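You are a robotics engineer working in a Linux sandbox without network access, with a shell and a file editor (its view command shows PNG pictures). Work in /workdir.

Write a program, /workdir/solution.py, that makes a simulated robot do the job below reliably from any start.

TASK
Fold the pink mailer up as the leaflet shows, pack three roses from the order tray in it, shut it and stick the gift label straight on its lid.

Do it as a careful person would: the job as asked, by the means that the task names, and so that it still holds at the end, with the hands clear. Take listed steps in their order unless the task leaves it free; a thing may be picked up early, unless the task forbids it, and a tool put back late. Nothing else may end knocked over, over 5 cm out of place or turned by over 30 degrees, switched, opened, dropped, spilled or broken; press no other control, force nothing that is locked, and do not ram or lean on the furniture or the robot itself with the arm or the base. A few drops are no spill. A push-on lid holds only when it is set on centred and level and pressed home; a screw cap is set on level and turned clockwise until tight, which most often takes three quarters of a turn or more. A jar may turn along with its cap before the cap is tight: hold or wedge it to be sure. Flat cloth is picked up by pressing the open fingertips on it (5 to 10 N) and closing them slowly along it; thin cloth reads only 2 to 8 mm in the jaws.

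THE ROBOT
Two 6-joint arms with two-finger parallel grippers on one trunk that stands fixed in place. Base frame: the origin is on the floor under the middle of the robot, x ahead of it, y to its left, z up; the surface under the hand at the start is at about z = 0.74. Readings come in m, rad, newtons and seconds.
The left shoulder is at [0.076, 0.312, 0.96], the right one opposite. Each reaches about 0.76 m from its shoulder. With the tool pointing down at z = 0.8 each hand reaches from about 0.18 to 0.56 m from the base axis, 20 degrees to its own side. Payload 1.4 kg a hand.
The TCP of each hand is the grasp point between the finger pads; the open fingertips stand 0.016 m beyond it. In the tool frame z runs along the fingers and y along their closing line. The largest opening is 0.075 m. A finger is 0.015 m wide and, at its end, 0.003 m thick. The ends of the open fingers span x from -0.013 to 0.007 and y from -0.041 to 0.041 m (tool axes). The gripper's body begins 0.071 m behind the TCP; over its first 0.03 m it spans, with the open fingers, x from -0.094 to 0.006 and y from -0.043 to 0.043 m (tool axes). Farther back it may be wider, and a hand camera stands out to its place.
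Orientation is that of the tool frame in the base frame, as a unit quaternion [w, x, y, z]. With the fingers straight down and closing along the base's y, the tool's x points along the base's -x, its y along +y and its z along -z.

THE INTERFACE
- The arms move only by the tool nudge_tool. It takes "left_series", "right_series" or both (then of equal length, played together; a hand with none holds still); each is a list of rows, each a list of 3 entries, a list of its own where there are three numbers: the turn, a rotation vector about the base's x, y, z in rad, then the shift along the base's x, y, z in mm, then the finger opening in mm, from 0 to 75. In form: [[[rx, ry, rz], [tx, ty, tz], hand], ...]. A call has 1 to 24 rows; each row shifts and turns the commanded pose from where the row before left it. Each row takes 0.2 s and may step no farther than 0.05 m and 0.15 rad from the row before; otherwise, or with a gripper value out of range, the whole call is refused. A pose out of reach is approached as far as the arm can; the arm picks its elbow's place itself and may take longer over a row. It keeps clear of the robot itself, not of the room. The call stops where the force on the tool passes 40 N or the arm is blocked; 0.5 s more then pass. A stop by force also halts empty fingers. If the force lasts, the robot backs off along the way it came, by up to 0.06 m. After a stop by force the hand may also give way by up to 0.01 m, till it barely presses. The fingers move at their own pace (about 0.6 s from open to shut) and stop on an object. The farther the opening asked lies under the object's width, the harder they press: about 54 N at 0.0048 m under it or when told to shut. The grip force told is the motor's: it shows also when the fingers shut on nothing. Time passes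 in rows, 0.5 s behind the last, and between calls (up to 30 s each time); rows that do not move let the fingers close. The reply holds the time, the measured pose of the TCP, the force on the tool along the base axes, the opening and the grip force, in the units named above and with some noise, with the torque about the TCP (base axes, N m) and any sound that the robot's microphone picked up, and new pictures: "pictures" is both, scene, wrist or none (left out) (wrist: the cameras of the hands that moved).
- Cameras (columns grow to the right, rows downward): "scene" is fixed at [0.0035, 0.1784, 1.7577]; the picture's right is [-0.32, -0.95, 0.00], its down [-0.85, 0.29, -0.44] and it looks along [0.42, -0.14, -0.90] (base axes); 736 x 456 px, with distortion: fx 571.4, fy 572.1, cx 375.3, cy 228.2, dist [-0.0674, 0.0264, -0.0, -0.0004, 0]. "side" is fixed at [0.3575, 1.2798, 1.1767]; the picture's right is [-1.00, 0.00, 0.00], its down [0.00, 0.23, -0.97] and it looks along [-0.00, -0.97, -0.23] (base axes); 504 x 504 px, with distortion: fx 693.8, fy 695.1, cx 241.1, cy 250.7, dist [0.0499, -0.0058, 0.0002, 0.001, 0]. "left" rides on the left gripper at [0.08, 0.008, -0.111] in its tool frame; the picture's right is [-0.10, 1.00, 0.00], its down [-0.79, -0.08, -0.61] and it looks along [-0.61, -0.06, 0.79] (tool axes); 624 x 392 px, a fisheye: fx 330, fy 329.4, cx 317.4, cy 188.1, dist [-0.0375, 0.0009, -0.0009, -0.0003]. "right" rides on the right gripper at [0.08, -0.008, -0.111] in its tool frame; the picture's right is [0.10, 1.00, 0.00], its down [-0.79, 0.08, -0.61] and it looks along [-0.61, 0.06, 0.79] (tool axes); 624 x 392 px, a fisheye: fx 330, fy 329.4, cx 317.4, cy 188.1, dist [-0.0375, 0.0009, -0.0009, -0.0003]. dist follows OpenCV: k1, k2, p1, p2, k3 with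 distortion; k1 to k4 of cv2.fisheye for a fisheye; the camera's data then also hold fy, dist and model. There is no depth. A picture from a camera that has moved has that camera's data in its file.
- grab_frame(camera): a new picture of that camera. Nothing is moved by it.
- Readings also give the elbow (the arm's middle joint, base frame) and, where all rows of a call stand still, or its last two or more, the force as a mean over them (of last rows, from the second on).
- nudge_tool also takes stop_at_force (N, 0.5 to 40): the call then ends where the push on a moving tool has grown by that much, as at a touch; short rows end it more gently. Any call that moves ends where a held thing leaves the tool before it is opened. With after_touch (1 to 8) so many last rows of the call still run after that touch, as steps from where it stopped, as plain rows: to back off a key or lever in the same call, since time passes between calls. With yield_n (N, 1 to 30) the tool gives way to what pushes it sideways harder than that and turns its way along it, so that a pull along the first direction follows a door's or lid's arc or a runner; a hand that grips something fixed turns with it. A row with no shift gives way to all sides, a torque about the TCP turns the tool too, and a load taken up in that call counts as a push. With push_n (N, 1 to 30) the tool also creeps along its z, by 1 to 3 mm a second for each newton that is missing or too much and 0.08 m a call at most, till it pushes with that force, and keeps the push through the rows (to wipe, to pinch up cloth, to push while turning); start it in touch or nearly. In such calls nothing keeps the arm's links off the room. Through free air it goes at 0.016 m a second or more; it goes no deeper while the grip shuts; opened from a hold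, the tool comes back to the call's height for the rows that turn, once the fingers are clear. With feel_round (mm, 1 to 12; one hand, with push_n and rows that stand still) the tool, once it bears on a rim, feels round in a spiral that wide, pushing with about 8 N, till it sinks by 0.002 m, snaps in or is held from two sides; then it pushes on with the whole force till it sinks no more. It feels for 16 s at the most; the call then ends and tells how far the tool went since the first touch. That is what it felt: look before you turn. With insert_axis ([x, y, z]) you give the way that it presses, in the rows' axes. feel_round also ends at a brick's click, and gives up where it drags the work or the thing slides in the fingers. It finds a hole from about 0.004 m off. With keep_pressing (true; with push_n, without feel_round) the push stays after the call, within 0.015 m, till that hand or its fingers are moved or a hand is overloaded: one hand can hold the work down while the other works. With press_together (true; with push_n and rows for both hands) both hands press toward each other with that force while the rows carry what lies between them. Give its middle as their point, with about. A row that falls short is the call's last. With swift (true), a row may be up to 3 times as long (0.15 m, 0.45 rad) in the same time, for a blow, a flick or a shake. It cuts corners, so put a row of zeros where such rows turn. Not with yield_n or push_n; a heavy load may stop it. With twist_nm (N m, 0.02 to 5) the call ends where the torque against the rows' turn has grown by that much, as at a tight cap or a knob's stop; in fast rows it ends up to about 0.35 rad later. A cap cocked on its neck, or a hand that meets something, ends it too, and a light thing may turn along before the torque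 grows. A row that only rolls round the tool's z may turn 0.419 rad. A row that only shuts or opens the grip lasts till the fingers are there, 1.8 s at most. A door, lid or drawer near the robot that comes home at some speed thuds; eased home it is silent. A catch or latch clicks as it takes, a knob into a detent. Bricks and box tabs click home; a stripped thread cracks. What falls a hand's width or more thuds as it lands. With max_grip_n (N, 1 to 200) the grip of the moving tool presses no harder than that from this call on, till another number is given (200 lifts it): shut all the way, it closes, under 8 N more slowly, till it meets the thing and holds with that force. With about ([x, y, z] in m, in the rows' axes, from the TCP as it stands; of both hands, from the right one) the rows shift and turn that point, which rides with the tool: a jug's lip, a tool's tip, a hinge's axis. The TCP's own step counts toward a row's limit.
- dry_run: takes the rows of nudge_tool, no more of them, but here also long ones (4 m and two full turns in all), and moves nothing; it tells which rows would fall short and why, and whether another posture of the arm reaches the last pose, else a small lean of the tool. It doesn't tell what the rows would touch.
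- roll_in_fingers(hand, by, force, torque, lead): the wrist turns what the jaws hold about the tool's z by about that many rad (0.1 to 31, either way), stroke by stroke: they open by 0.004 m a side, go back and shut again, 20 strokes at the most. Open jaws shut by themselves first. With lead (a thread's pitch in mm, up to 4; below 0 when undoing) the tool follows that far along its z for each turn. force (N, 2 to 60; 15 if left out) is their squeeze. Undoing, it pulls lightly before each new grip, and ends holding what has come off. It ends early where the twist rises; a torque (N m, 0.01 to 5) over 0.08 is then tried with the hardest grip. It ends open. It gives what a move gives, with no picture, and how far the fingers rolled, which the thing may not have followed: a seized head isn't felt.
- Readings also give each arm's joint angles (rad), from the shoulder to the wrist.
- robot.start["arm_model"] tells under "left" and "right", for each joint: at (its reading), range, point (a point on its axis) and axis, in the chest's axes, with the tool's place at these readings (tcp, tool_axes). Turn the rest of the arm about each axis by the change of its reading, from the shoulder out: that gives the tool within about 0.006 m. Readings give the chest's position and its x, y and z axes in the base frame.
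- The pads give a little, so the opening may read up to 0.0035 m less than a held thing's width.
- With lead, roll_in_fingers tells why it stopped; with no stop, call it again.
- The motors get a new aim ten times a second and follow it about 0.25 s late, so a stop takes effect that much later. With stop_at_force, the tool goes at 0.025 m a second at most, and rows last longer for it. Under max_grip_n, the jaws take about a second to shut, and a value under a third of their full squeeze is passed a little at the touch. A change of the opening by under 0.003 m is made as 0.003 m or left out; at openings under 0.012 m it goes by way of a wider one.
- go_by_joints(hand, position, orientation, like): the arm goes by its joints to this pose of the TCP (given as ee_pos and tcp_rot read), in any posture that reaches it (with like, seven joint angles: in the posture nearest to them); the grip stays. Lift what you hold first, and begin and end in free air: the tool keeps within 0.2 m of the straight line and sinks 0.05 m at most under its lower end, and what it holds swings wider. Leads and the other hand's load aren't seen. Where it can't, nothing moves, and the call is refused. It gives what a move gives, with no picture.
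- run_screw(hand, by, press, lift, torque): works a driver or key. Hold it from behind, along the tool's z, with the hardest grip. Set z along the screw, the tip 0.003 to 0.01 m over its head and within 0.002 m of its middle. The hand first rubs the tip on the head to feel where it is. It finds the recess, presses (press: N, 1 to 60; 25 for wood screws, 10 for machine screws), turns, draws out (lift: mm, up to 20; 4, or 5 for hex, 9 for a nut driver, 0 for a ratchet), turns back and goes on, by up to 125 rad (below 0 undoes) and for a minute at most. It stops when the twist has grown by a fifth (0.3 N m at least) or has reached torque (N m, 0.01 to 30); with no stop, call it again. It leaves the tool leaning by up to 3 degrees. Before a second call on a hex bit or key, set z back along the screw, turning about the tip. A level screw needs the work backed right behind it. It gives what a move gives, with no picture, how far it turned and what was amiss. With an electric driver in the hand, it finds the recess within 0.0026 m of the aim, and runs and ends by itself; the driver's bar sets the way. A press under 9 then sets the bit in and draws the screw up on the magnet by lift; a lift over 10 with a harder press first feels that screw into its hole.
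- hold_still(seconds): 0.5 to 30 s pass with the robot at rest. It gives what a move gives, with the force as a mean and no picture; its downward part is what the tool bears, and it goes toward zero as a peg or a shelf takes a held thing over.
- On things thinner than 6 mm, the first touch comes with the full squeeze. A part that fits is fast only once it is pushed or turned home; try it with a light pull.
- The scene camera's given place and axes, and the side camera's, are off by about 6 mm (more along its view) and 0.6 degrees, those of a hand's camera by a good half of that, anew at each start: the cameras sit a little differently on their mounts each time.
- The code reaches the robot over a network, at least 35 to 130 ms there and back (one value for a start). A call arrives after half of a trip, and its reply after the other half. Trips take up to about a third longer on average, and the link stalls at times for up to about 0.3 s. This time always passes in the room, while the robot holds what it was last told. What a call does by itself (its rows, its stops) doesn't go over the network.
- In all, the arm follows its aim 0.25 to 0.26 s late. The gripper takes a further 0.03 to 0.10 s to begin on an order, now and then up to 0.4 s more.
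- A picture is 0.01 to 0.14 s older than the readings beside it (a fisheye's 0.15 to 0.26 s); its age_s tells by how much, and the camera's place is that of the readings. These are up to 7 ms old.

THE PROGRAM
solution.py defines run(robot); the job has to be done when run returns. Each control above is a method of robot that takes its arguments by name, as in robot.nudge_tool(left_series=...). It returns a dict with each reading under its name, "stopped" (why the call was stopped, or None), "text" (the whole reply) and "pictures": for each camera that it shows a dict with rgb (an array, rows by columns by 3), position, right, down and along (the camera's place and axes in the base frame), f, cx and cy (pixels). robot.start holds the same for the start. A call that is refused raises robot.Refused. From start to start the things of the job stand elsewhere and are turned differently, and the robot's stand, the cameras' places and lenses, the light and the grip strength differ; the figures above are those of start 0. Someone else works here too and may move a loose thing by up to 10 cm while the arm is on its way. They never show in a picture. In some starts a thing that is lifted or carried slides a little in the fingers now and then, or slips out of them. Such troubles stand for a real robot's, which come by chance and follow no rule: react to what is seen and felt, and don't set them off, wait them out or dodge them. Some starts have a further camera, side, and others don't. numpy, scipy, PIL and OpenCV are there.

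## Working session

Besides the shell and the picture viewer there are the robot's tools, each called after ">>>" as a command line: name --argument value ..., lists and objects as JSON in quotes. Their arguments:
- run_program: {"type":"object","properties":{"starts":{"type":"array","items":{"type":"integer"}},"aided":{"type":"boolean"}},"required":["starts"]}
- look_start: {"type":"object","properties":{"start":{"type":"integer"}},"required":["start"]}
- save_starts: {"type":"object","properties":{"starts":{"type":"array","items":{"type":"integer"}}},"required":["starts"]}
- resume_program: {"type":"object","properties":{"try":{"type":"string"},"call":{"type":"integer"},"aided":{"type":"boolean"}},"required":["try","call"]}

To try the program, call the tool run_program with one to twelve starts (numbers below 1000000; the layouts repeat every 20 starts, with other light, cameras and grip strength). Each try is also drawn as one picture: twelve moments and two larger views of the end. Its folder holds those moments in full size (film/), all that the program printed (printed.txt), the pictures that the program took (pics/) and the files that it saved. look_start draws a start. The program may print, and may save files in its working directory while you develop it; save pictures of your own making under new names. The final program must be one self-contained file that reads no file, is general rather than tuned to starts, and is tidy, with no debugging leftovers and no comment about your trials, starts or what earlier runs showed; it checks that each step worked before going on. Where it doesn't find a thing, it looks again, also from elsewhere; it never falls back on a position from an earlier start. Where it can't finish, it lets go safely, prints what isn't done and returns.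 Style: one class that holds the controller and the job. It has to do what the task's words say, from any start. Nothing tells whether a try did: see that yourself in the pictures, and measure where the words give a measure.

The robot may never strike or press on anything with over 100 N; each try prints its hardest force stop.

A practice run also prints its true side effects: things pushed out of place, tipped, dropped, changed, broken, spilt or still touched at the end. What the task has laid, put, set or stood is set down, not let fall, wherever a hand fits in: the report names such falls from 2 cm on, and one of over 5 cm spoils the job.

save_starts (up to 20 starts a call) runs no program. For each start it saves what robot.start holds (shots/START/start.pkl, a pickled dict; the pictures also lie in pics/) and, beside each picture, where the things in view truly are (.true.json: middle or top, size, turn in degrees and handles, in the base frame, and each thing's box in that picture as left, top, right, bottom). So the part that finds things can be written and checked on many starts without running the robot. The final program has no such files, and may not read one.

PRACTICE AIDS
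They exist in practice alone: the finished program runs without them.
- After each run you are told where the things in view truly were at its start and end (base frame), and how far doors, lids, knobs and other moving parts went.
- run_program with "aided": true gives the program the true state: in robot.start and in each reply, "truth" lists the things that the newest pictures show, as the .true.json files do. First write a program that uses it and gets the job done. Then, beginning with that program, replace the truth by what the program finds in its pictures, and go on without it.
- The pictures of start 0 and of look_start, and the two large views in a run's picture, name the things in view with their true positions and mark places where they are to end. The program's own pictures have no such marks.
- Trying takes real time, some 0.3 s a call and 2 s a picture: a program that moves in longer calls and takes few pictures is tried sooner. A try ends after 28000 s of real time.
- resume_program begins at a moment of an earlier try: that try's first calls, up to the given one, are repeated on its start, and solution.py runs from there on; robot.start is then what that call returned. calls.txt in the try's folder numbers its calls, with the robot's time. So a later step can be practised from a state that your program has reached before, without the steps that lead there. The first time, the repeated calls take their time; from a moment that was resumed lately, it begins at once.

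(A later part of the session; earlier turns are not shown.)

```bash
cd /workdir && sed -n '/===== fold_mailer/,$p' runs/076_start5/log.txt | grep -vE "^[0-9]+ (travel|settle|release|hold_down|LOOK \w+ $)" | sed 's/; the commanded.*//' | cut -c1-170; echo; grep -vE "^[0-9]+ (settle|release|hold_down)" runs/076_start9/log.txt | tail -28 | cut -c1-200
```

```text
===== fold_mailer 335 617.8
place [363,-45,0] [379,-44,14] [324,9]
338 slide l [-9,80,28] d=[0,0,1] F=[-2,4,5] g=8.7 box=[15,0,13] lwt=82
355 roses ['[186,297]', '[119,325]'] true ['[120,324,0]', '[70,267,0]', '[191,296,0]']
359 take_rose l [191,293,22] d=[0,-1,-1] F=[-3,1,2] g=64.3 bw=88 l=0
361 take_rose l [190,294,21] d=[-2,0,-2] F=[-1,0,0] g=43.3 
362 take_rose l [187,295,98] d=[-4,1,-5] F=[1,0,-3] g=43.3 bw=87 l=5
365 play l [30,2,21] d=[-1,2,0] F=[0,0,3] g=43.3 
366 pack_rose l [14,-1,99] d=[-2,-1,-2] F=[0,1,-2] g=50.3 
369 roses ['[28,2]'] true ['[30,1,0]', '[70,267,0]', '[120,324,0]']
372 roses ['[69,270]', '[118,325]'] true ['[30,1,0]', '[70,267,0]', '[120,324,0]']
376 take_rose l [115,326,20] d=[-3,0,-2] F=[-1,-1,2] g=63.8 bw=88 l=0
379 take_rose l [117,325,20] d=[-1,0,-1] F=[2,-1,1] g=42.3 
380 take_rose l [116,326,99] d=[-2,0,-3] F=[0,0,-3] g=42.3 bw=87 l=5
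383 play l [-6,-42,22] d=[-3,2,2] F=[-1,0,3] g=42.3 box=[9,5,-6] l=-3 tilt=1
384 pack_rose l [-22,-42,95] d=[-4,1,-4] F=[1,0,-2] g=49.3 box=[12,5,-6] l=-2 tilt=0 tk=0
387 roses ['[-6,-41]', '[39,3]'] true ['[42,3,0]', '[-4,-42,0]', '[70,267,0]']
390 roses ['[70,269]'] true ['[42,3,0]', '[-4,-42,0]', '[70,267,0]']
394 take_rose l [67,268,19] d=[-4,0,-3] F=[-2,0,2] g=64.3 
397 take_rose l [70,269,20] d=[-1,1,-2] F=[2,0,0] g=43.3 
398 take_rose l [68,271,99] d=[-3,2,-3] F=[0,-1,-3] g=43.3 
400 play l [0,38,23] d=[3,-4,3] F=[1,0,2] g=43.3 box=[11,5,-5] l=-1
401 pack_rose l [-19,43,97] d=[-1,0,-3] F=[0,0,-2] g=50.3 box=[8,5,-4] l=-2
404 roses ['[1,41]', '[36,6]', '[-7,-40]'] true ['[39,5,0]', '[-6,-42,0]', '[2,40,0]']
405 pack_roses l [-36,4,132] d=[-1,-1,-1] F=[-2,6,-2] g=0.0 
===== pack_roses 412 772.7
414 play r [-22,-84,39] d=[0,1,1] F=[-4,0,2] g=25.8 
415 grip r [-21,-84,39] d=[1,1,1] F=[-4,-1,1] g=8.7 box=[0,2,0] l=-1 riw=99
place [385,-37,9] [388,-32,-5] [1576,7]
425 slide r [-36,-70,39] d=[2,4,1] F=[-2,-1,2] g=8.7 box=[4,9,-13]
434 play l [55,106,118] d=[-2,-2,1] F=[0,1,2] g=50.2 bw=90 l=-2
436 grip l [57,109,117] d=[0,1,0] F=[-5,-1,-1] g=2.0 
438 bend_wing l [38,101,119] d=[1,0,0] F=[-4,1,-1] g=2.0 box=[1,0,0] bw=89 llw=39
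448 play l [51,43,109] d=[-6,4,0] F=[-6,3,2] g=7.1 box=[0,-1,0] bw=87 fw=90 l=-1 llw=172 riw=100
449 pinch_wing l [59,170,110] d=[0,-1,0] F=[-4,-2,0] g=70.4 box=[1,-1,-1] bw=89 llw=58 riw=99
458 play l [48,43,108] d=[-8,3,-2] F=[-6,5,1] g=6.8 bw=87 l=0 llw=172 riw=100
459 pinch_wing l [58,171,111] d=[-1,1,1] F=[-4,-1,0] g=70.0 bw=89 l=-1 llw=62
469 play l [49,43,109] d=[-6,3,0] F=[-6,3,2] g=7.1 box=[0,-1,0] llw=172
470 pinch_wing l [59,172,109] d=[1,1,-1] F=[-5,-2,1] g=69.5 box=[0,0,0] l=-2 llw=102
place [390,-29,-5] None [36,2]
478 play l [-22,84,39] d=[0,-1,1] F=[-4,2,1] g=26.5 bw=90
479 grip l [-21,86,40] d=[1,1,2] F=[-4,2,2] g=8.7 fw=89 lwt=84
place [390,-30,-5] [402,-27,4] [440,6]
490 slide l [-25,85,40] d=[0,3,1] F=[-2,4,3] g=8.7 box=[10,6,9] l=-1
499 play r [59,-25,198] d=[0,0,2] F=[3,0,2] g=59.8 
502 grip r [57,-23,194] d=[-2,2,-2] F=[6,0,1] g=2.0 l=0 tk=-1
505 bend_tuck r [58,-24,182] d=[-2,1,-1] F=[0,1,0] g=2.0 box=[1,1,0] l=-12 tk=58
512 LOOK bend_tuck box=[0,1,0]
place [401,-24,4] [377,-3,0] [2291,60]
515 slide l [-38,105,40] d=[0,-1,0] F=[2,-4,0] g=8.7 box=[-22,18,-4] lwt=83
524 play r [68,-108,119] d=[1,0,2] F=[1,-1,2] g=50.5 bw=92 l=-18
526 grip r [67,-107,116] d=[0,1,0] F=[2,-1,1] g=2.0 
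528 bend_wing r [48,-101,120] d=[0,1,-1] F=[-5,-2,0] g=2.0 lwt=84 rlw=38
538 play r [58,-46,112] d=[-7,-6,4] F=[-4,-6,6] g=7.8 box=[-1,2,-1] bw=85 l=-6 rlw=172
539 pinch_wing r [69,-169,109] d=[2,1,1] F=[-5,3,1] g=69.5 bw=89 l=-11 rlw=96
place [376,-5,-1] [371,-44,-12] [4136,494]
548 slide l [-14,51,39] d=[-1,3,1] F=[-3,6,5] g=8.7 box=[-5,-36,-10] lwt=83 tilt=0
555 LOOK make_room tilt=0
564 play l [0,85,69] d=[0,0,0] F=[0,1,3] g=0.0 
565 press l [-1,85,60] d=[-1,-1,-1] F=[0,1,14] g=0.0 
574 play r [39,-8,154] d=[0,0,-1] F=[-5,-2,-2] g=0.0 bw=91 l=41
584 play r [0,-8,100] d=[1,0,1] F=[0,-1,-2] g=60.4 bw=92 fw=89 l=91 tk=88
===== shut_mailer 597 1120.9
602 play r [85,-366,76] d=[0,1,0] F=[-3,2,1] g=23.6 
603 take_label r [88,-364,84] d=[1,2,3] F=[0,-1,-2] g=0.3 
604 take_label r [96,-357,157] d=[0,2,2] F=[-1,-1,-2] g=0.3 
611 stick_label r [-24,-15,70] d=[0,3,1] F=[2,-2,3] g=0.3 box=[-1,0,0]
613 play l [19,-16,64] d=[-3,2,1] F=[6,-1,12] g=23.5 l=92
614 stick_label r [-54,-17,76] d=[-1,1,0] F=[1,0,-4] g=12.2 
617 stick_label l [25,-19,72] d=[3,-1,1] F=[0,0,-2] g=23.8 
618 stick_label l [-2,-17,71] d=[-4,1,0] F=[2,-1,-1] g=23.8 
619 stick_label l [-18,-15,66] d=[-5,3,-5] F=[0,1,-3] g=23.8 
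620 stick_label l [-34,-15,66] d=[-6,3,-5] F=[0,0,-2] g=23.8 
===== stick_label 624 1192.1
end t 1192.1 cpu 41

   !! 558 ['right hand out of reach, approached as far as the arm can: row 1 (row 1: the arm would meet the other arm; short by 0.008 m and 0.052 rad)']
   !! 559 ['right hand out of reach, approached as far as the arm can: row 1 (row 1: the arm would meet the other arm; short by 0.008 m and 0.052 rad)']
   !! 560 ['right hand out of reach, approached as far as the arm can: row 1 (row 1: the arm would meet the other arm; short by 0.008 m and 0.052 rad)']
   !! 561 ['right hand out of reach, approached as far as the arm can: row 1 (row 1: the arm would meet the other arm; short by 0.008 m and 0.052 rad)']
   !! 562 ['right hand out of reach, approached as far as the arm can: row 1 (row 1: the arm would meet the other arm; short by 0.008 m and 0.052 rad)']
   !! 563 ['right hand out of reach, approached as far as the arm can: row 1 (row 1: the arm would meet the other arm; short by 0.008 m and 0.052 rad)']
   !! 564 ['right hand out of reach, approached as far as the arm can: row 1 (row 1: the arm would meet the other arm; short by 0.008 m and 0.052 rad)']
565 bend_tuck r [58,-24,187] d=[-1,1,4] F=[0,1,1] g=2.2 box=[2,0,1] bw=88 l=-13 tk=59
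567 travel l=-10
572 LOOK bend_tuck 
place [409,-56,7] [386,-19,-1] [6218,14]
575 slide l [-27,123,38] d=[0,-4,1] F=[1,-5,0] g=8.6 box=[-20,36,-9]
582 LOOK make_room 
584 play r [65,-108,117] d=[0,0,1] F=[0,-1,2] g=49.7 bw=90 l=-11
585 grip r [65,-108,116] d=[0,0,0] F=[1,-1,1] g=2.2 
587 bend_wing r [46,-101,120] d=[-1,0,-1] F=[-4,0,-1] g=2.2 lwt=83 rlw=39
594 LOOK bend_wing 
597 play r [55,-43,111] d=[-8,-3,2] F=[-6,-4,4] g=7.4 box=[2,1,1] bw=89 l=-3 lwt=82 rlw=172
598 pinch_wing r [65,-169,111] d=[0,1,2] F=[-4,2,0] g=69.8 l=-9 rlw=70
604 LOOK pinch_wing 
607 play r [54,-44,111] d=[-9,-4,2] F=[-6,-4,4] g=7.2 box=[1,1,0] bw=91 l=-3 rlw=172
608 pinch_wing r [66,-169,111] d=[0,1,2] F=[-6,3,1] g=69.8 bw=89 l=-9 rlw=75
614 LOOK pinch_wing 
618 play r [55,-44,113] d=[-8,-4,4] F=[-6,-3,4] g=7.4 bw=86 l=-4 rlw=172
619 pinch_wing r [65,-170,112] d=[-1,1,4] F=[-5,2,0] g=70.0 bw=89 l=-9 rlw=66
625 LOOK pinch_wing 
EXC Failed('a wing of the lid does not stay folded in') ['shut_mailer:1448', 'fold_wing:1422', 'until:894']
end t 1172.6 cpu 38
```

```bash
cd /workdir && ls && wc -l src/*.py && cat src/a_head.py
```

```text
dev
dry.py
ed.py
exp
lg
mk.py
mo
off.py
old
opt.py
pics
py
runs
shots
solution.py
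src
start0
tmp
  430 src/a_head.py
  142 src/b_room.py
  311 src/c_see.py
  302 src/f_fold.py
  310 src/g_job.py
  121 src/z_dev.py
 1616 total
"""Folds the pink mailer, packs three roses in it, shuts it and sticks the gift label on its lid.

Poses of the robot are in metres in the base frame. Places on the mailer are in millimetres in its own frame:
u toward the lid, v to the left, z up from the table. Angles of creases and of the hands are in degrees.
A hand's side is +1 (left) or -1 (right); its moves are written for the left hand and mirrored for the right.
"""
import re
from collections import namedtuple
from itertools import islice, product

import cv2
import numpy as np
from scipy.optimize import least_squares
from scipy.spatial.distance import cdist
from scipy.spatial.transform import Rotation

LEFT, RIGHT = 1, -1
FRONT, BACK = -1, 1
NAME = {LEFT: 'left', RIGHT: 'right'}
TABLE = 0.74

# The arm: joint ranges, motor stiffness, give behind the encoders, and the tool and camera on the wrist.
DOWN = np.diag([-1., 1., -1.])
TOOL, CAMERA, SIGHT = np.array([[0.044, 0., 0.1663], [0.08, 0.008, -0.1107], [-0.3, 0., 0.95]])
JOINT_LOW = np.array([-2.5, -1.535, 0.45, -1.535, -1.535, -2.059])
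JOINT_HIGH = np.array([2.5, 2.059, 3.054, 1.535, 1.535, 2.059])
STIFFNESS = np.array([80., 80., 80., 10., 10., 10.])
GIVE = np.array([.0005, .0006, .0006, .004, .005, .004])
USUAL_JOINTS, USUAL_LOAD = np.array([0, .7, 1.3, 1.1, 0, 0]), np.array([0, 8, 4.7, .4, 0, 0])
# How far each joint trails its command (usual value, spread): always, by friction, both with the load, by posture.
LAG = np.c_[np.zeros(6), [.006, .02, .015, .013, .01, .01], np.zeros(6), .09 / STIFFNESS, np.zeros(6)]
LAG_SPREAD = np.c_[[.008] * 6, [.005] * 6, .15 / STIFFNESS, .05 / STIFFNESS, [.004, .01, .01, .02, .01, .004]]
# Errors of the readings (usual value, spread): joint offsets, camera mount, sag, backlash, gains, stand.
ERROR = np.r_[np.zeros(18), -3.8e-3, -1.8e-3, -.7e-3, -1.2e-3, -1e-3, -1.4e-3, np.zeros(5), -.005, np.zeros(5)]
ERROR_SPREAD = np.r_[.01, .02, .02, .04, .025, .025, [.003] * 3, [.005] * 3, 1e-5, .002, .002, .01, .02, 1e-5,
                     [.001] * 6, [.004] * 6, [.007] * 3, .02, .02]
# The hand as balls (x, y, height over the fingertips, radius; mm): one finger, with its pad at y = 0, and the rest.
FINGER = np.vstack([np.linspace((3, 1.5, 2, 2), (-7, 13, 66, 13), 8), np.linspace((-3, 1.5, 2, 2), (-38, 8, 42, 8), 7),
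                    [(-55, 10, 55, 10), (-76, 13, 70, 13)]])
HAND = np.array([*product((-81, -56, -32, -7), (-30, 0, 30), (88,), (13,)), *product((-44,), (0,), (125, 155, 190), (32,)),
                 (81, 0, 134, 22), (50, 0, 135, 12), (20, 0, 135, 12)])
# Room that a thing takes up: its middle, its axes and its half sizes.
Block = namedtuple('Block', 'middle axes half')
TRUNK = Block(np.array([-0.1, 0., 0.4]), np.eye(3), np.array([0.265, 0.45, 0.455]))

# The mailer's panels: the panel it hangs on, the way it points when flat, and its crease's distance that way.
CREASES = {('wall', FRONT): ('base', (-1, 0), 54.), ('wall', BACK): ('base', (1, 0), 54.),
           'lid': (('wall', BACK), (1, 0), 111.3), 'tuck': ('lid', (1, 0), 215.5)}
for _side in (LEFT, RIGHT):
    CREASES.update({('ear', FRONT, _side): (('wall', FRONT), (0, _side), 85.),
                    ('ear', BACK, _side): (('wall', BACK), (0, _side), 85.),
                    ('outer', _side): ('base', (0, _side), 88.3),
                    ('top', _side): (('outer', _side), (0, _side), 145.3),
                    ('inner', _side): (('top', _side), (0, _side), 152.1),
                    ('wing', _side): ('lid', (0, _side), 76.4)})
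# Their outlines on the flat blank: the left halves of the middle panels, and the panels on the left.
HALVES = {'base': [(-54, 88.3), (54, 88.3)], ('wall', BACK): [(54, 85), (111.3, 85)],
          ('wall', FRONT): [(-101, 4), (-110.7, 11), (-110.7, 85), (-54, 85)], 'lid': [(111.3, 76.4), (215.5, 76.4)],
          'tuck': [(215.5, 73), (247, 72), (256, 69), (263, 62), (266.5, 52)]}
OUTLINE = {panel: np.array(half + [(u, -v) for u, v in half[::-1]]) for panel, half in HALVES.items()}
for _side in (LEFT, RIGHT):
    _ear = [(56.5, 85), (60, 134.5), (92, 134.5), (107, 110), (109, 85)]
    for _panel, _corners in {('ear', BACK): _ear, ('ear', FRONT): [(-u, v) for u, v in _ear[::-1]],
                             ('outer',): [(-55, 88.3), (-55, 145.3), (55, 145.3), (55, 88.3)],
                             ('top',): [(-51, 145.3), (-51, 152.1), (51, 152.1), (51, 145.3)],
                             ('inner',): [(-51, 152.1), (-48.5, 207), (48.5, 207), (51, 152.1)],
                             ('wing',): [(113, 76.4), (121, 96), (136, 111), (158, 125), (192, 125), (207, 76.4)]}.items():
        OUTLINE[(*_panel, _side)] = np.array(_corners[::_side]) * [1., _side]

# The left half of the flat blank's rim, and the sides of the slots in it, each with the card on its right.
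RIM = [[(-110.7, 11), (-110.7, 85), (-109, 85), (-107, 110), (-92, 134.5), (-60, 134.5), (-55, 134.5), (-55, 145.3),
        (-51, 145.3), (-51, 152), (-48.5, 207), (48.5, 207), (51, 152), (51, 145.3), (55, 145.3), (55, 134.5),
        (60, 134.5), (92, 134.5), (107, 110), (109, 85), (114, 82), (121, 96), (136, 111), (158, 125), (192, 125),
        (207, 78), (215.5, 77.5), (215.5, 73), (247, 72), (256, 69), (263, 62), (266.5, 52), (266.5, 0)],
       [(17, 79.2), (39, 79.2)], [(39, 83.8), (17, 83.8)], [(-39, 79.2), (-17, 79.2)], [(-17, 83.8), (-39, 83.8)]]
LABEL_HEIGHT, LABEL_PLACE = 0.075, (2, -18, 58)
# Where a hand holds the blank down: the point, the hand's turn and the force.
ON_BASE, ON_FLAP = ((25, 15, 3), (0, -20, 30), 20), ((-20, 132, 3), (0, 0, 35), 25)
ON_RIDGE = ((0, 85.5, 61), (75, -15, 30), 12)
# Where the roses are to stand (u, v), with the spin and the lean of the hand that sets them there.
SLOTS = [(25, 0, 0, 45), (-3, -43, -115, 25), (-3, 43, -65, 25)]
# The stages (u, z) in which the label's near end is peeled off the feeder, and laid on the lid.
PEEL, LAY = [(-24, 9), (-22, 17), (-18, 28), (-13, 45), (-13, 80)], [(-20, 70), (-19, 42), (-19, 35), (-23, 22), (-26, 11)]

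# A picture with its camera's data, where that camera truly is, and the pixels that the robot hides.
View = namedtuple('View', 'picture position axes hidden', defaults=[None])
# A point of a hand's path: where the fingertip is, the tool's axes, the opening, the force that it exerts,
# which fingertip is meant (+1 or -1 along the tool's y, 0 for their middle), and the mm per row on the way there.
Way = namedtuple('Way', 'point axes gap force finger speed')


class Packer:
    """The controller and the job."""

    class Failed(Exception):
        """A step could not be done."""

    def __init__(self, robot):
        self.robot = robot
        self.reply = robot.start
        self.error = {side: ERROR.copy() for side in NAME}
        self.random = np.random.default_rng(0)
        self.lag, self.rests = {side: LAG.copy() for side in NAME}, {side: [] for side in NAME}
        self.command, self.aim, self.heading, self.way, self.opening = {}, {}, {}, {}, {}
        self.offset, self.load = {side: np.zeros(3) for side in NAME}, dict.fromkeys(NAME, 0)
        for side in NAME:
            self.opening[side] = self.gap(side)
            self.resync(side)
        self.origin, self.yaw = np.array([0., 0., TABLE]), 0.
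        self.fold = dict.fromkeys([*CREASES, 'tilt', 'lift'], 0.)
        self.things = {'trunk': TRUNK}
        self.clicks = self.packed = 0
        self.scene_camera = self.label = self.front_limit = None
        self.roses = []

    # ------------------------------------------------------------------ kinematics

    @staticmethod
    def rot(axis, angle):
        """Rotations by these angles (rad) about the axis of that index."""
        turn, a, b = np.zeros((*np.shape(angle), 3, 3)), (axis + 1) % 3, (axis + 2) % 3
        turn[..., axis, axis] = 1
        turn[..., a, a] = turn[..., b, b] = np.cos(angle)
        turn[..., a, b], turn[..., b, a] = -np.sin(angle), np.sin(angle)
        return turn

    @staticmethod
    def unit(degrees):
        return np.cos(np.radians(degrees)), np.sin(np.radians(degrees))

    @staticmethod
    def matrix(vector):
        return cv2.Rodrigues(np.array(vector, float))[0]

    @staticmethod
    def vector(matrix):
        return Rotation.from_matrix(matrix).as_rotvec()

    @staticmethod
    def shoulder(side):
        return np.array([0.06, 0.3 * side, 0.96])

    def chain(self, side, q):
        """The TCP, the tool's axes, and each joint's axis and a point on it, for one or many postures."""
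        turn, lift, bend, pitch, yaw, roll = np.moveaxis(q, -1, 0)
        turn = self.rot(2, turn)
        pitch = turn @ self.rot(1, lift + bend + pitch - np.pi)
        upper = self.shoulder(side) + turn @ [0.02, 0, 0]
        elbow = upper + turn @ self.rot(1, lift) @ [0, 0, 0.264]
        fore = elbow + turn @ self.rot(1, lift + bend - np.pi / 2) @ [0.245, 0, 0.06]
        wrist = fore - 0.074 * pitch[..., 2]
        axes = pitch @ self.rot(0, yaw) @ self.rot(2, roll) @ DOWN
        return (wrist + axes @ TOOL, axes, np.stack([turn[..., 2], *[turn[..., 1]] * 3, pitch[..., 0], -axes[..., 2]], -2),
                np.stack([0 * upper + self.shoulder(side), upper, elbow, fore, wrist, wrist], -2))

    def solve(self, side, tcp, axes):
        """Joint angles for poses of the TCP (any leading dimensions); a stretched elbow where out of reach."""
        wrist = tcp - axes @ TOOL - self.shoulder(side)
        turn = np.arctan2(wrist[..., 1], wrist[..., 0])
        c, s = np.cos(turn)[..., None], np.sin(turn)[..., None]
        m = axes @ DOWN
        ahead, across = c * m[..., 0, :] + s * m[..., 1, :], c * m[..., 1, :] - s * m[..., 0, :]
        pitch = np.arctan2(ahead[..., 2], m[..., 2, 2])
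        x = np.hypot(wrist[..., 0], wrist[..., 1]) - 0.02 + 0.074 * np.sin(pitch)
        z = wrist[..., 2] + 0.074 * np.cos(pitch)
        upper, fore = 0.264, np.hypot(0.245, 0.06)
        bend = np.arccos(np.clip((x * x + z * z - upper ** 2 - fore ** 2) / (2 * upper * fore), -1, 0.974))
        lift = np.arctan2(x, z) - np.arctan2(fore * np.sin(bend), upper + fore * np.cos(bend))
        elbow = bend + np.arctan2(0.06, 0.245)
        return np.stack([turn, lift, elbow, pitch + np.pi - lift - elbow, -np.arcsin(np.clip(across[..., 2], -1, 1)),
                         np.arctan2(across[..., 0], across[..., 1])], -1)

    def jacobian(self, side, q):
        tcp, _, axis, point = self.chain(side, q)
        return np.hstack([np.cross(axis, tcp - point), axis]).T

    def weight(self, side, q):
        """Torque of the arm's weight about each joint."""
        _, axes, axis, p = self.chain(side, q)
        middle = np.array([p[0], (p[1] + p[2]) / 2, (p[2] + p[3]) / 2, 0.2 * p[3] + 0.8 * p[4], p[4],
                           p[4] + axes @ [0.01, 0, 0.08]])
        mass = np.array([0, 1.47, 0.98, 0.47, 0.4, 0.6])[:, None]
        lever = np.cumsum((mass * middle)[::-1], 0)[::-1] - np.cumsum(mass[::-1], 0)[::-1] * p
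        return 9.81 * (axis[:, 1] * lever[:, 0] - axis[:, 0] * lever[:, 1])

    def lag_terms(self, side, q, heading):
        load = self.weight(side, q)
        return np.c_[np.ones(6), heading * np.ones(6), load - USUAL_LOAD, heading * (np.abs(load) - USUAL_LOAD),
                     q - USUAL_JOINTS]

    def trail(self, side, q, heading):
        """How far the joints stay behind their commands when they last went this way (+1 or -1)."""
        return (self.lag_terms(side, q, heading) * self.lag[side]).sum(1)

    def learn_lag(self, side):
        """Fits the joints' lag anew to where the arm has lately come to rest in free air."""
        q = self.joints(side)
        self.rests[side].append((self.lag_terms(side, q, self.heading[side]), self.solve(side, *self.command[side]) - q))
        terms, lags = map(np.array, zip(*self.rests[side]))
        trust = 0.98 ** np.arange(len(lags))[::-1, None] * np.abs(terms[..., 1]) / 0.004
        for j in range(6):
            rows = np.vstack([terms[:, j] * trust[:, j, None], np.diag(1 / LAG_SPREAD[j])])
            self.lag[side][j] = np.linalg.lstsq(rows, np.r_[lags[:, j] * trust[:, j], LAG[j] / LAG_SPREAD[j]], None)[0]

    def true_tool(self, side, q, heading, error):
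        """Where the tool truly is at these readings."""
        q = (q + error[:6] + error[12:18] * self.weight(side, q) + error[18:24] * heading
             + error[24:30] * (q - USUAL_JOINTS))
        tcp, axes = self.chain(side, q)[:2]
        tilt = self.rot(0, error[33]) @ self.rot(1, error[34])
        return tilt @ (tcp - self.shoulder(side)) + self.shoulder(side) + error[30:33], tilt @ axes

    def true_camera(self, side, q, heading, error):
        tcp, axes = self.true_tool(side, q, heading, error)
        mount = self.rot(2, np.pi / 2 + 0.0982 * side) @ self.rot(0, -0.6593)
        return tcp + axes @ (error[6:9] + CAMERA * [1, side, 1]), axes @ self.matrix(error[9:12]) @ mount

    def joints_for(self, side, tcp, axes, heading):
        """The readings at which the tool truly has this pose."""
        ask, ask_axes = tcp, axes
        for _ in range(3):
            got, got_axes = self.true_tool(side, self.solve(side, ask, ask_axes), heading, self.error[side])
            ask, ask_axes = ask + tcp - got, axes @ got_axes.T @ ask_axes
        return self.solve(side, ask, ask_axes)

    # ------------------------------------------------------------------ readings

    def joints(self, side):
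        r = self.reply[NAME[side] + '_joint angles']
        return np.array([-side * r[0], r[1], r[3], r[4], side * (r[5] - np.pi / 2), side * r[6]])

    def gap(self, side):
        return self.reply[NAME[side] + '_finger_gap'] * 1000

    def reading(self, side):
        """The joints' angles and their commands."""
        return self.joints(side), self.solve(side, *self.command[side])

    def strain(self, side, q, command):
        """The joint angles less what the load bends them by, and where each joint stands in its play."""
        ahead, behind = self.trail(side, q, 1), self.trail(side, q, -1)
        lag, friction = command - q - (ahead + behind) / 2, np.maximum(0.6 * (ahead - behind), 0.003)
        heading = np.clip(lag / friction, -1, 1)
        return q - (lag - heading * friction) * STIFFNESS * GIVE, heading

    def tool(self, side):
        return self.true_tool(side, *self.strain(side, *self.reading(side)), self.error[side])

    def tip(self, side):
        """Where the working fingertip is, in the mailer's frame."""
        tcp, axes = self.tool(side)
        return self.to_mailer(tcp + axes @ [0, self.way[side].finger * self.gap(side) / 2000, 0.016])

    def to_base(self, point):
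        return self.origin + np.asarray(point, float) @ self.rot(2, self.yaw).T / 1000

    def to_mailer(self, point):
        return (point - self.origin) @ self.rot(2, self.yaw) * 1000

    # ------------------------------------------------------------------ motion

    def at(self, side, point, turn=(0, 0, 0), gap=0, force=(0, 0, 0), finger=0, speed=30):
        """A Way in the mailer's frame; turn is the hand's spin and its lean toward +u and toward its own side."""
        frame, mirror = self.rot(2, self.yaw), np.array([1., side, 1.])
        spin, back, out = np.radians(turn)
        axes = frame @ self.matrix([-side * out, back, 0]) @ self.rot(2, side * spin) @ DOWN
        return Way(self.to_base(mirror * point), axes, gap, frame @ (mirror * force), side * finger, speed)

    def posture(self, side, q, gap=0):
        tcp, axes = self.chain(side, q)[:2]
        return Way(tcp + 0.016 * axes[:, 2], axes, gap, np.zeros(3), 0, 35)

    @staticmethod
    def tcp(way):
        return way.point - way.axes @ [0, way.finger * way.gap / 2000, 0.016]

    def turned(self, way, axis, angle, pivot):
        """This Way, turned about an axis of the mailer's frame through the pivot."""
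        frame = self.rot(2, self.yaw)
        turn, pivot = frame @ self.rot(axis, np.radians(angle)) @ frame.T, self.to_base(pivot)
        return way._replace(point=pivot + turn @ (way.point - pivot), axes=turn @ way.axes, force=turn @ way.force)

    @staticmethod
    def eased(way, rise=0., speed=6):
        """This Way without its force, and higher by so many mm."""
        return way._replace(point=way.point + [0, 0, rise / 1000], force=np.zeros(3), speed=speed)

    def shifted(self, way, shift):
        return way._replace(point=way.point + self.to_base(shift) - self.origin)

    @staticmethod
    def drawn(way, distance, speed=20):
        """This Way, drawn back along the fingers."""
        return way._replace(point=way.point - way.axes[:, 2] * distance / 1000, speed=speed)

    def resync(self, side):
        """Takes the measured pose as the commanded one, as the robot does at the start and after a stop."""
        q = self.joints(side)
        self.command[side] = (np.array(self.reply[NAME[side] + '_ee_pos']), self.chain(side, q)[1])
        self.aim[side], self.heading[side] = q, np.zeros(6)
        self.restart_path(side)

    def restart_path(self, side):
        tcp, axes = self.true_tool(side, self.aim[side], self.heading[side], self.error[side])
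        self.way[side] = Way(tcp + 0.016 * axes[:, 2], axes, self.opening[side], np.zeros(3), 0, 30)

    def between(self, a, b, share):
        point, gap, force, finger = (x + (y - x) * share for x, y in
                                     ((a.point, b.point), (a.gap, b.gap), (a.force, b.force), (a.finger, b.finger)))
        return Way(point, self.matrix(self.vector(b.axes @ a.axes.T) * share) @ a.axes, gap, force, finger, b.speed)

    def row_count(self, a, b):
        turn = np.linalg.norm(self.vector(b.axes @ a.axes.T))
        return int(np.ceil(max(np.linalg.norm(b.point - a.point) * 1000 / b.speed, turn / min(0.13, 0.015 * b.speed),
                               np.linalg.norm(b.force - a.force) / 3, 0.1)))

    def sample(self, paths):
        """Cuts the hands' paths into rows that are played together, easing into the last point."""
        steps, last = [], dict(self.way)
        legs = max(map(len, paths.values()))
        for k in range(legs):
            goal = {side: path[min(k, len(path) - 1)] for side, path in paths.items()}
            count = max(self.row_count(last[side], goal[side]) for side in paths)
            shares = np.arange(1., count + 1)
            if k == legs - 1 and count > 1 and max(way.speed for way in goal.values()) > 8:
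                shares = np.r_[shares[:-1], count - 0.45, count - 0.15, count]
            steps += [{side: self.between(last[side], goal[side], share / count) for side in paths}
                      for share in shares]
            last = goal
        return steps

    def bend(self, side, q, way):
        """How far the joints give under the force of this Way."""
        torque = self.jacobian(side, q).T @ np.r_[way.force, np.cross(way.point - self.tcp(way), way.force)]
        return torque * (1 / STIFFNESS + GIVE)

    def within_reach(self, side, way):
        """This Way, with the hand leaned and spun as far as the joints' ranges and the trunk make it necessary."""
        for _ in range(60):
            q = self.joints_for(side, self.tcp(way), way.axes, 0)
            over = q - np.clip(q, JOINT_LOW + 0.03, JOINT_HIGH - 0.03)
            if over.any():
                lean = -0.02 * np.sign(1 if over[2] < 0 else over[3]) * np.array([-np.sin(q[0]), np.cos(q[0]), 0])
            elif self.off_blocks(self.balls(side, q + self.bend(side, q, way), way.gap), [TRUNK]) < 9:
                lean = (0, 0.02, 0)
            else:
                break
            way = way._replace(axes=self.matrix(lean) @ way.axes @ self.rot(2, 0.02 * np.sign(over[5])))
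        return way

    def drive(self, side, way, state, final):
        """The command that puts the soft arm on this Way: led by the joints' friction and by the force asked."""
        aim, heading, _, opening, _ = state
        way = self.within_reach(side, way)
        if abs(way.gap - opening) >= 3 and (way.gap >= 12 or way.gap == 0 or final):
            opening = way.gap
        q = self.joints_for(side, self.tcp(way) + self.offset[side], way.axes, heading)
        new_heading = np.clip(heading + (q - aim) / 0.002, -1, 1)
        q = q - self.error[side][18:24] * (new_heading - heading)
        lead = self.trail(side, q, new_heading) + self.bend(side, q, way)
        command = self.chain(side, np.clip(q + lead, JOINT_LOW + 0.01, JOINT_HIGH - 0.01))[:2]
        return q, new_heading, command, opening, way

    def rows_for(self, steps):
        """Yields the rows of nudge_tool for these steps, each with the steps done and the hands' state after it."""
        state = {side: (self.aim[side], self.heading[side], self.command[side], self.opening[side], self.way[side])
                 for side in steps[0]}
        for number, step in enumerate(steps):
            new = {side: self.drive(side, way, state[side], way.gap == steps[-1][side].gap)
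                   for side, way in step.items()}
            shift = {side: new[side][2][0] - state[side][2][0] for side in step}
            turn = {side: self.vector(new[side][2][1] @ state[side][2][1].T) for side in step}
            parts = int(np.ceil(max(max(np.linalg.norm(shift[side]) / 0.049, np.linalg.norm(turn[side]) / 0.148, 0.1)
                                    for side in step)))
            for share in np.arange(1, parts + 1) / parts:
                row, after = {}, {}
                for side in step:
                    tcp, axes = state[side][2]
                    command = (tcp + shift[side] * share, self.matrix(turn[side] * share) @ axes)
                    row[side] = [(turn[side] / parts).tolist(), (shift[side] * 1000 / parts).tolist(),
                                 float(np.clip(new[side][3], 0, 75))]
                    after[side] = (*new[side][:2], command, *new[side][3:])
                yield row, number + share, after
            state = new

    def fall_short(self, side, row, distance, angle):
        """Takes back the part of a row that the robot has left undone to keep clear of itself."""
        turn, shift = np.array(row[0]), np.array(row[1]) / 1000
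        share = np.hypot(distance, 0.05 * angle) / max(np.linalg.norm([shift, 0.05 * turn]), 1e-4)
        tcp, axes = self.command[side]
        self.command[side] = tcp - share * shift, self.matrix(-share * turn) @ axes

    def move(self, paths, hold=0, **options):
        """Plays the paths ({side: Ways}) together. Card that slides out of the fingers does not end them."""
        steps = self.sample(paths)
        steps += steps[-1:] * hold
        while steps:
            rows, done, states = zip(*islice(self.rows_for(steps), 24))
            resting = {side: self.way[side] for side in NAME if side not in paths}
            self.reply = self.robot.nudge_tool(
                **{NAME[side] + '_series': [row[side] for row in rows] for side in steps[0]}, **options)
            text, stop = self.reply['text'], self.reply['stopped']
            self.clicks += text.count('click')
            last = min([len(rows), *map(int, re.findall(r'row (\d+)', text))]) - 1
            for side, state in states[last].items():
                self.aim[side], self.heading[side], self.command[side], self.opening[side], self.way[side] = state
                for miss in re.findall(NAME[side] + r' hand out of reach.*?short by (\S+) m and (\S+) rad', text):
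                    self.fall_short(side, rows[last][side], *map(float, miss))
                    done = np.ceil(done)
            if stop:
                for side in NAME:
                    self.resync(side)
                if 'left the tool' not in stop:
                    raise self.Failed('the arm met something')
                steps, done = [{**resting, **step} for step in steps], np.ceil(done) - 1
            steps = steps[int(done[last]):]

    def go(self, side, *ways, **options):
        self.move({side: list(ways)}, **options)

    def wait(self, seconds):
        self.reply = self.robot.hold_still(seconds=seconds)

    def settle(self, side):
        """Leads the hand by what it has come to rest off its Way, till its next journey."""
        for _ in range(2):
            miss = self.way[side].point - self.to_base(self.tip(side))
            if 0.0015 < np.linalg.norm(miss) < 0.012:
                self.offset[side] = self.offset[side] + 0.8 * miss
                self.go(side, self.way[side], hold=1)
```

```bash
cd /workdir && cat src/b_room.py
```

```text
    # ------------------------------------------------------------------ the mailer's shape

    def frame(self, panel, fold):
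        """Rotation and shift that take a panel from the flat blank to its place at these crease angles."""
        if panel == 'base':
            turn, pivot = self.rot(1, np.radians(fold['tilt'])), np.array([54, 0, 1.5])
            return turn, pivot - turn @ pivot + [0, 0, fold['lift']]
        parent, (u, v), distance = CREASES[panel]
        turn, pivot = self.rot(abs(u), np.radians(fold[panel]) * (v - u)), np.array([u * distance, v * distance, 1.5])
        outer_turn, outer_shift = self.frame(parent, fold)
        return outer_turn @ turn, outer_turn @ (pivot - turn @ pivot) + outer_shift

    def spot(self, panel, point, changed=None):
        """Where a point of the flat blank is, with some creases at other angles than now."""
        turn, shift = self.frame(panel, {**self.fold, **(changed or {})})
        return np.asarray(point, float) @ turn.T + shift

    def panel_block(self, panel):
        low, high = np.r_[OUTLINE[panel].min(0), 0], np.r_[OUTLINE[panel].max(0), 3]
        return Block(self.to_base(self.spot(panel, (low + high) / 2)),
                     self.rot(2, self.yaw) @ self.frame(panel, self.fold)[0], (high - low) / 2000)

    # ------------------------------------------------------------------ room to move

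    def reach(self, side, tcp, axes):
        """The joint angles for poses of the TCP, and by how many mm (or half degrees) they are within reach."""
        q = self.solve(side, tcp, axes)
        miss = np.linalg.norm(self.chain(side, q)[0] - tcp, axis=-1)
        read = q - self.error[side][:6]
        return q, 115 * np.minimum((read - JOINT_LOW) * [1, 1, 0.45, 1, 1, 1], JOINT_HIGH - read).min(-1) - 1000 * miss

    def balls(self, side, q, gap):
        """Middles and radii of balls that fill the hand, its load and the forearm, for one or many postures."""
        tcp, axes, axis, point = self.chain(side, q)
        finger = FINGER + [0, gap / 2, 0, 0]
        hand = np.vstack([finger, finger * [1, -1, 1, 1], HAND, (0, 0, 14, self.load[side])]) / 1000
        parts = [tcp[..., None, :] + (hand[:, :3] * [1, 1, -1] + [0, 0, 0.016]) @ np.swapaxes(axes, -1, -2),
                 (point + 0.065 * axis)[..., 4:5, :], np.linspace(point[..., 3, :], point[..., 2, :], 6, axis=-2)]
        return np.concatenate(parts, -2), np.r_[hand[:, 3], [0.038] * 7]

    def balls_at(self, side, way):
        return self.balls(side, self.solve(side, self.tcp(way), way.axes), way.gap)

    @staticmethod
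    def off_blocks(balls, blocks):
        """The least distance (mm) of the balls from these Blocks; negative inside."""
        least = np.inf
        for middle, axes, half in blocks:
            x, y, z = np.abs(axes.T @ (balls[0].reshape(-1, 3) - middle).T) - half[:, None]
            outside = np.sqrt(np.maximum(x, 0) ** 2 + np.maximum(y, 0) ** 2 + np.maximum(z, 0) ** 2)
            least = np.minimum(least, outside + np.minimum(np.maximum(np.maximum(x, y), z), 0))
        return 1000 * (least.reshape(balls[0].shape[:-1]) - balls[1]).min(-1)

    @staticmethod
    def apart(balls, others):
        least = (cdist(balls[0].reshape(-1, 3), others[0]) - others[1]).min(1)
        return 1000 * (least.reshape(balls[0].shape[:-1]) - balls[1]).min(-1)

    def clearance(self, side, q, gap):
        """How far (mm) the arm is, in these postures, from the table, the things, the mailer and the other arm."""
        balls = self.balls(side, q, gap)
        return np.min([self.off_blocks(balls, [*self.things.values(), *map(self.panel_block, OUTLINE)]),
                       1000 * (balls[0][..., 2] - balls[1] - TABLE).min(-1),
                       self.apart(balls, self.balls_at(-side, self.way[-side])) - 10], 0)

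    def search(self, cost, guess, spread, rounds=4, count=60):
        """The values near the guess with the least cost, by ever narrower random draws."""
        best = np.array(guess, float)
        for scale in 0.6 ** np.arange(rounds):
            draws = np.vstack([best, best + self.random.normal(size=(count, len(best))) * spread * scale])
            best = draws[np.argmin(cost(draws))]
        return best

    def route(self, side, start, goal, gap):
        """Joint angles at the corners of a path between two postures that keeps well clear of everything."""
        tcp, axes = self.chain(side, np.array([start, goal]))[:2]

        def corners(draws):
            share, shift = np.clip(draws[:, :2, None], 0, 1), draws[:, 2:].reshape(-1, 2, 3)
            place, turn = self.chain(side, start + share * (goal - start))[:2]
            middle = np.clip(self.solve(side, place + shift, turn), JOINT_LOW + 0.1, JOINT_HIGH - 0.1)
            return np.concatenate([0 * middle[:, :1] + start, middle, 0 * middle[:, :1] + goal], 1)

        def cost(draws):
            q = corners(draws)
            room = self.clearance(side, np.linspace(q[:, :-1], q[:, 1:], 25)[1::2], gap)
            length = np.linalg.norm(np.diff(q, axis=1) * [400, 400, 300, 200, 200, 60], axis=2)
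            return (length * (1 + np.exp(np.minimum((24 - room) / 4, 12 - room / 4))).mean(0)).sum(1)
        straight = np.r_[1 / 3, 2 / 3, np.zeros(6)]
        if self.clearance(side, np.linspace(start, goal, 30), gap).min() > 25:
            return corners(straight[None])[0]
        guesses = np.array([straight] + [np.r_[0, 1, ([0, side * out, up] - back * axes[..., 2]).ravel()]
                                         for back, up, out in product((0, .04, .09), (0, .04, .09, .16), (0, .06, .13))])
        best = self.search(cost, guesses[np.argmin(cost(guesses))], np.r_[.2, .2, [.03] * 6], count=30)
        return corners(best[None])[0]

    def travel(self, side, way, hold=2):
        """Takes a hand through free air to this Way."""
        way, self.offset[side] = self.within_reach(side, way), np.zeros(3)
        start, goal = (self.solve(side, self.tcp(end), end.axes) for end in (self.way[side], way))
        corners, ways = self.route(side, start, goal, max(way.gap, self.way[side].gap)), []
        for a, b in zip(corners, corners[1:]):
            ways += [self.posture(side, q, way.gap) for q in np.linspace(a, b, int(np.abs(b - a).max() / 0.25) + 2)[1:]]
        ways[0] = ways[0]._replace(gap=self.way[side].gap)
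        self.go(side, *ways[:-1], way._replace(speed=30), hold=hold)
        if np.abs(goal - start).max() > 0.15:
            self.learn_lag(side)

    def hardship(self, side, tcp, axes, gap=30, ignored=()):
        """How awkward these poses of the TCP are: near the end of the arm's reach, or near to things."""
        q, spare = self.reach(side, tcp, axes)
        room = self.off_blocks(self.balls(side, q, gap), [self.things[name] for name in self.things if name not in ignored])
        return np.maximum(18 - spare, 0) ** 2 + np.maximum(22 - room, 0) ** 2

    def awkward(self, side, ways, *ignored):
        poses = np.array([self.tcp(way) for way in ways]), np.array([way.axes for way in ways])
        return self.hardship(side, *poses, ways[0].gap, ignored).max()

    def best_place(self, paths):
        """The origin and yaw of the mailer at which these paths, as (side, Ways), are easiest; None if it may stay."""
        rim = np.vstack([self.to_base(self.spot(panel, np.c_[points, np.ones(len(points))])) for panel, outline in OUTLINE.items()
                         for points in (outline, (outline + np.roll(outline, 1, 0)) / 2)]) - self.origin
        things = [block for name, block in self.things.items() if name != 'trunk']

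        def cost(draws):
            shift, turn = draws * [1, 1, 0], self.rot(2, draws[:, 2:])
            total = 300 * np.linalg.norm(draws * [1, 1, 0.1], axis=1)
            total += (1000 * np.maximum(self.front_limit - self.origin[0] - shift[:, 0], 0)) ** 2
            for share, wanted in ((0.3, 5), (0.65, 5), (1, 25)):
                points = self.origin + share * shift[:, None] + (self.rot(2, share * draws[:, 2:]) @ rim[..., None])[..., 0]
                total += np.maximum(wanted - self.off_blocks((points, 0), things), 0) ** 2
            for side, path in paths:
                ways = path[::-max(1, len(path) // 7)]
                tcp = np.array([self.tcp(way) + [0, 0, 0.0015 * way.force[2]] for way in ways]) - self.origin
                total += self.hardship(side, self.origin + shift[:, None] + (turn @ tcp[..., None])[..., 0],
                                       turn @ [way.axes for way in ways]).max(1)
            return total
        best = self.search(cost, np.zeros(3), np.array([0.05, 0.06, 0.25]), rounds=6)
        now, then = cost(np.array([np.zeros(3), best]))
        self.last_score = now, then
        return (self.origin + best * [1, 1, 0], self.yaw + best[2]) if now > 1.2 * then + 40 else None
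```

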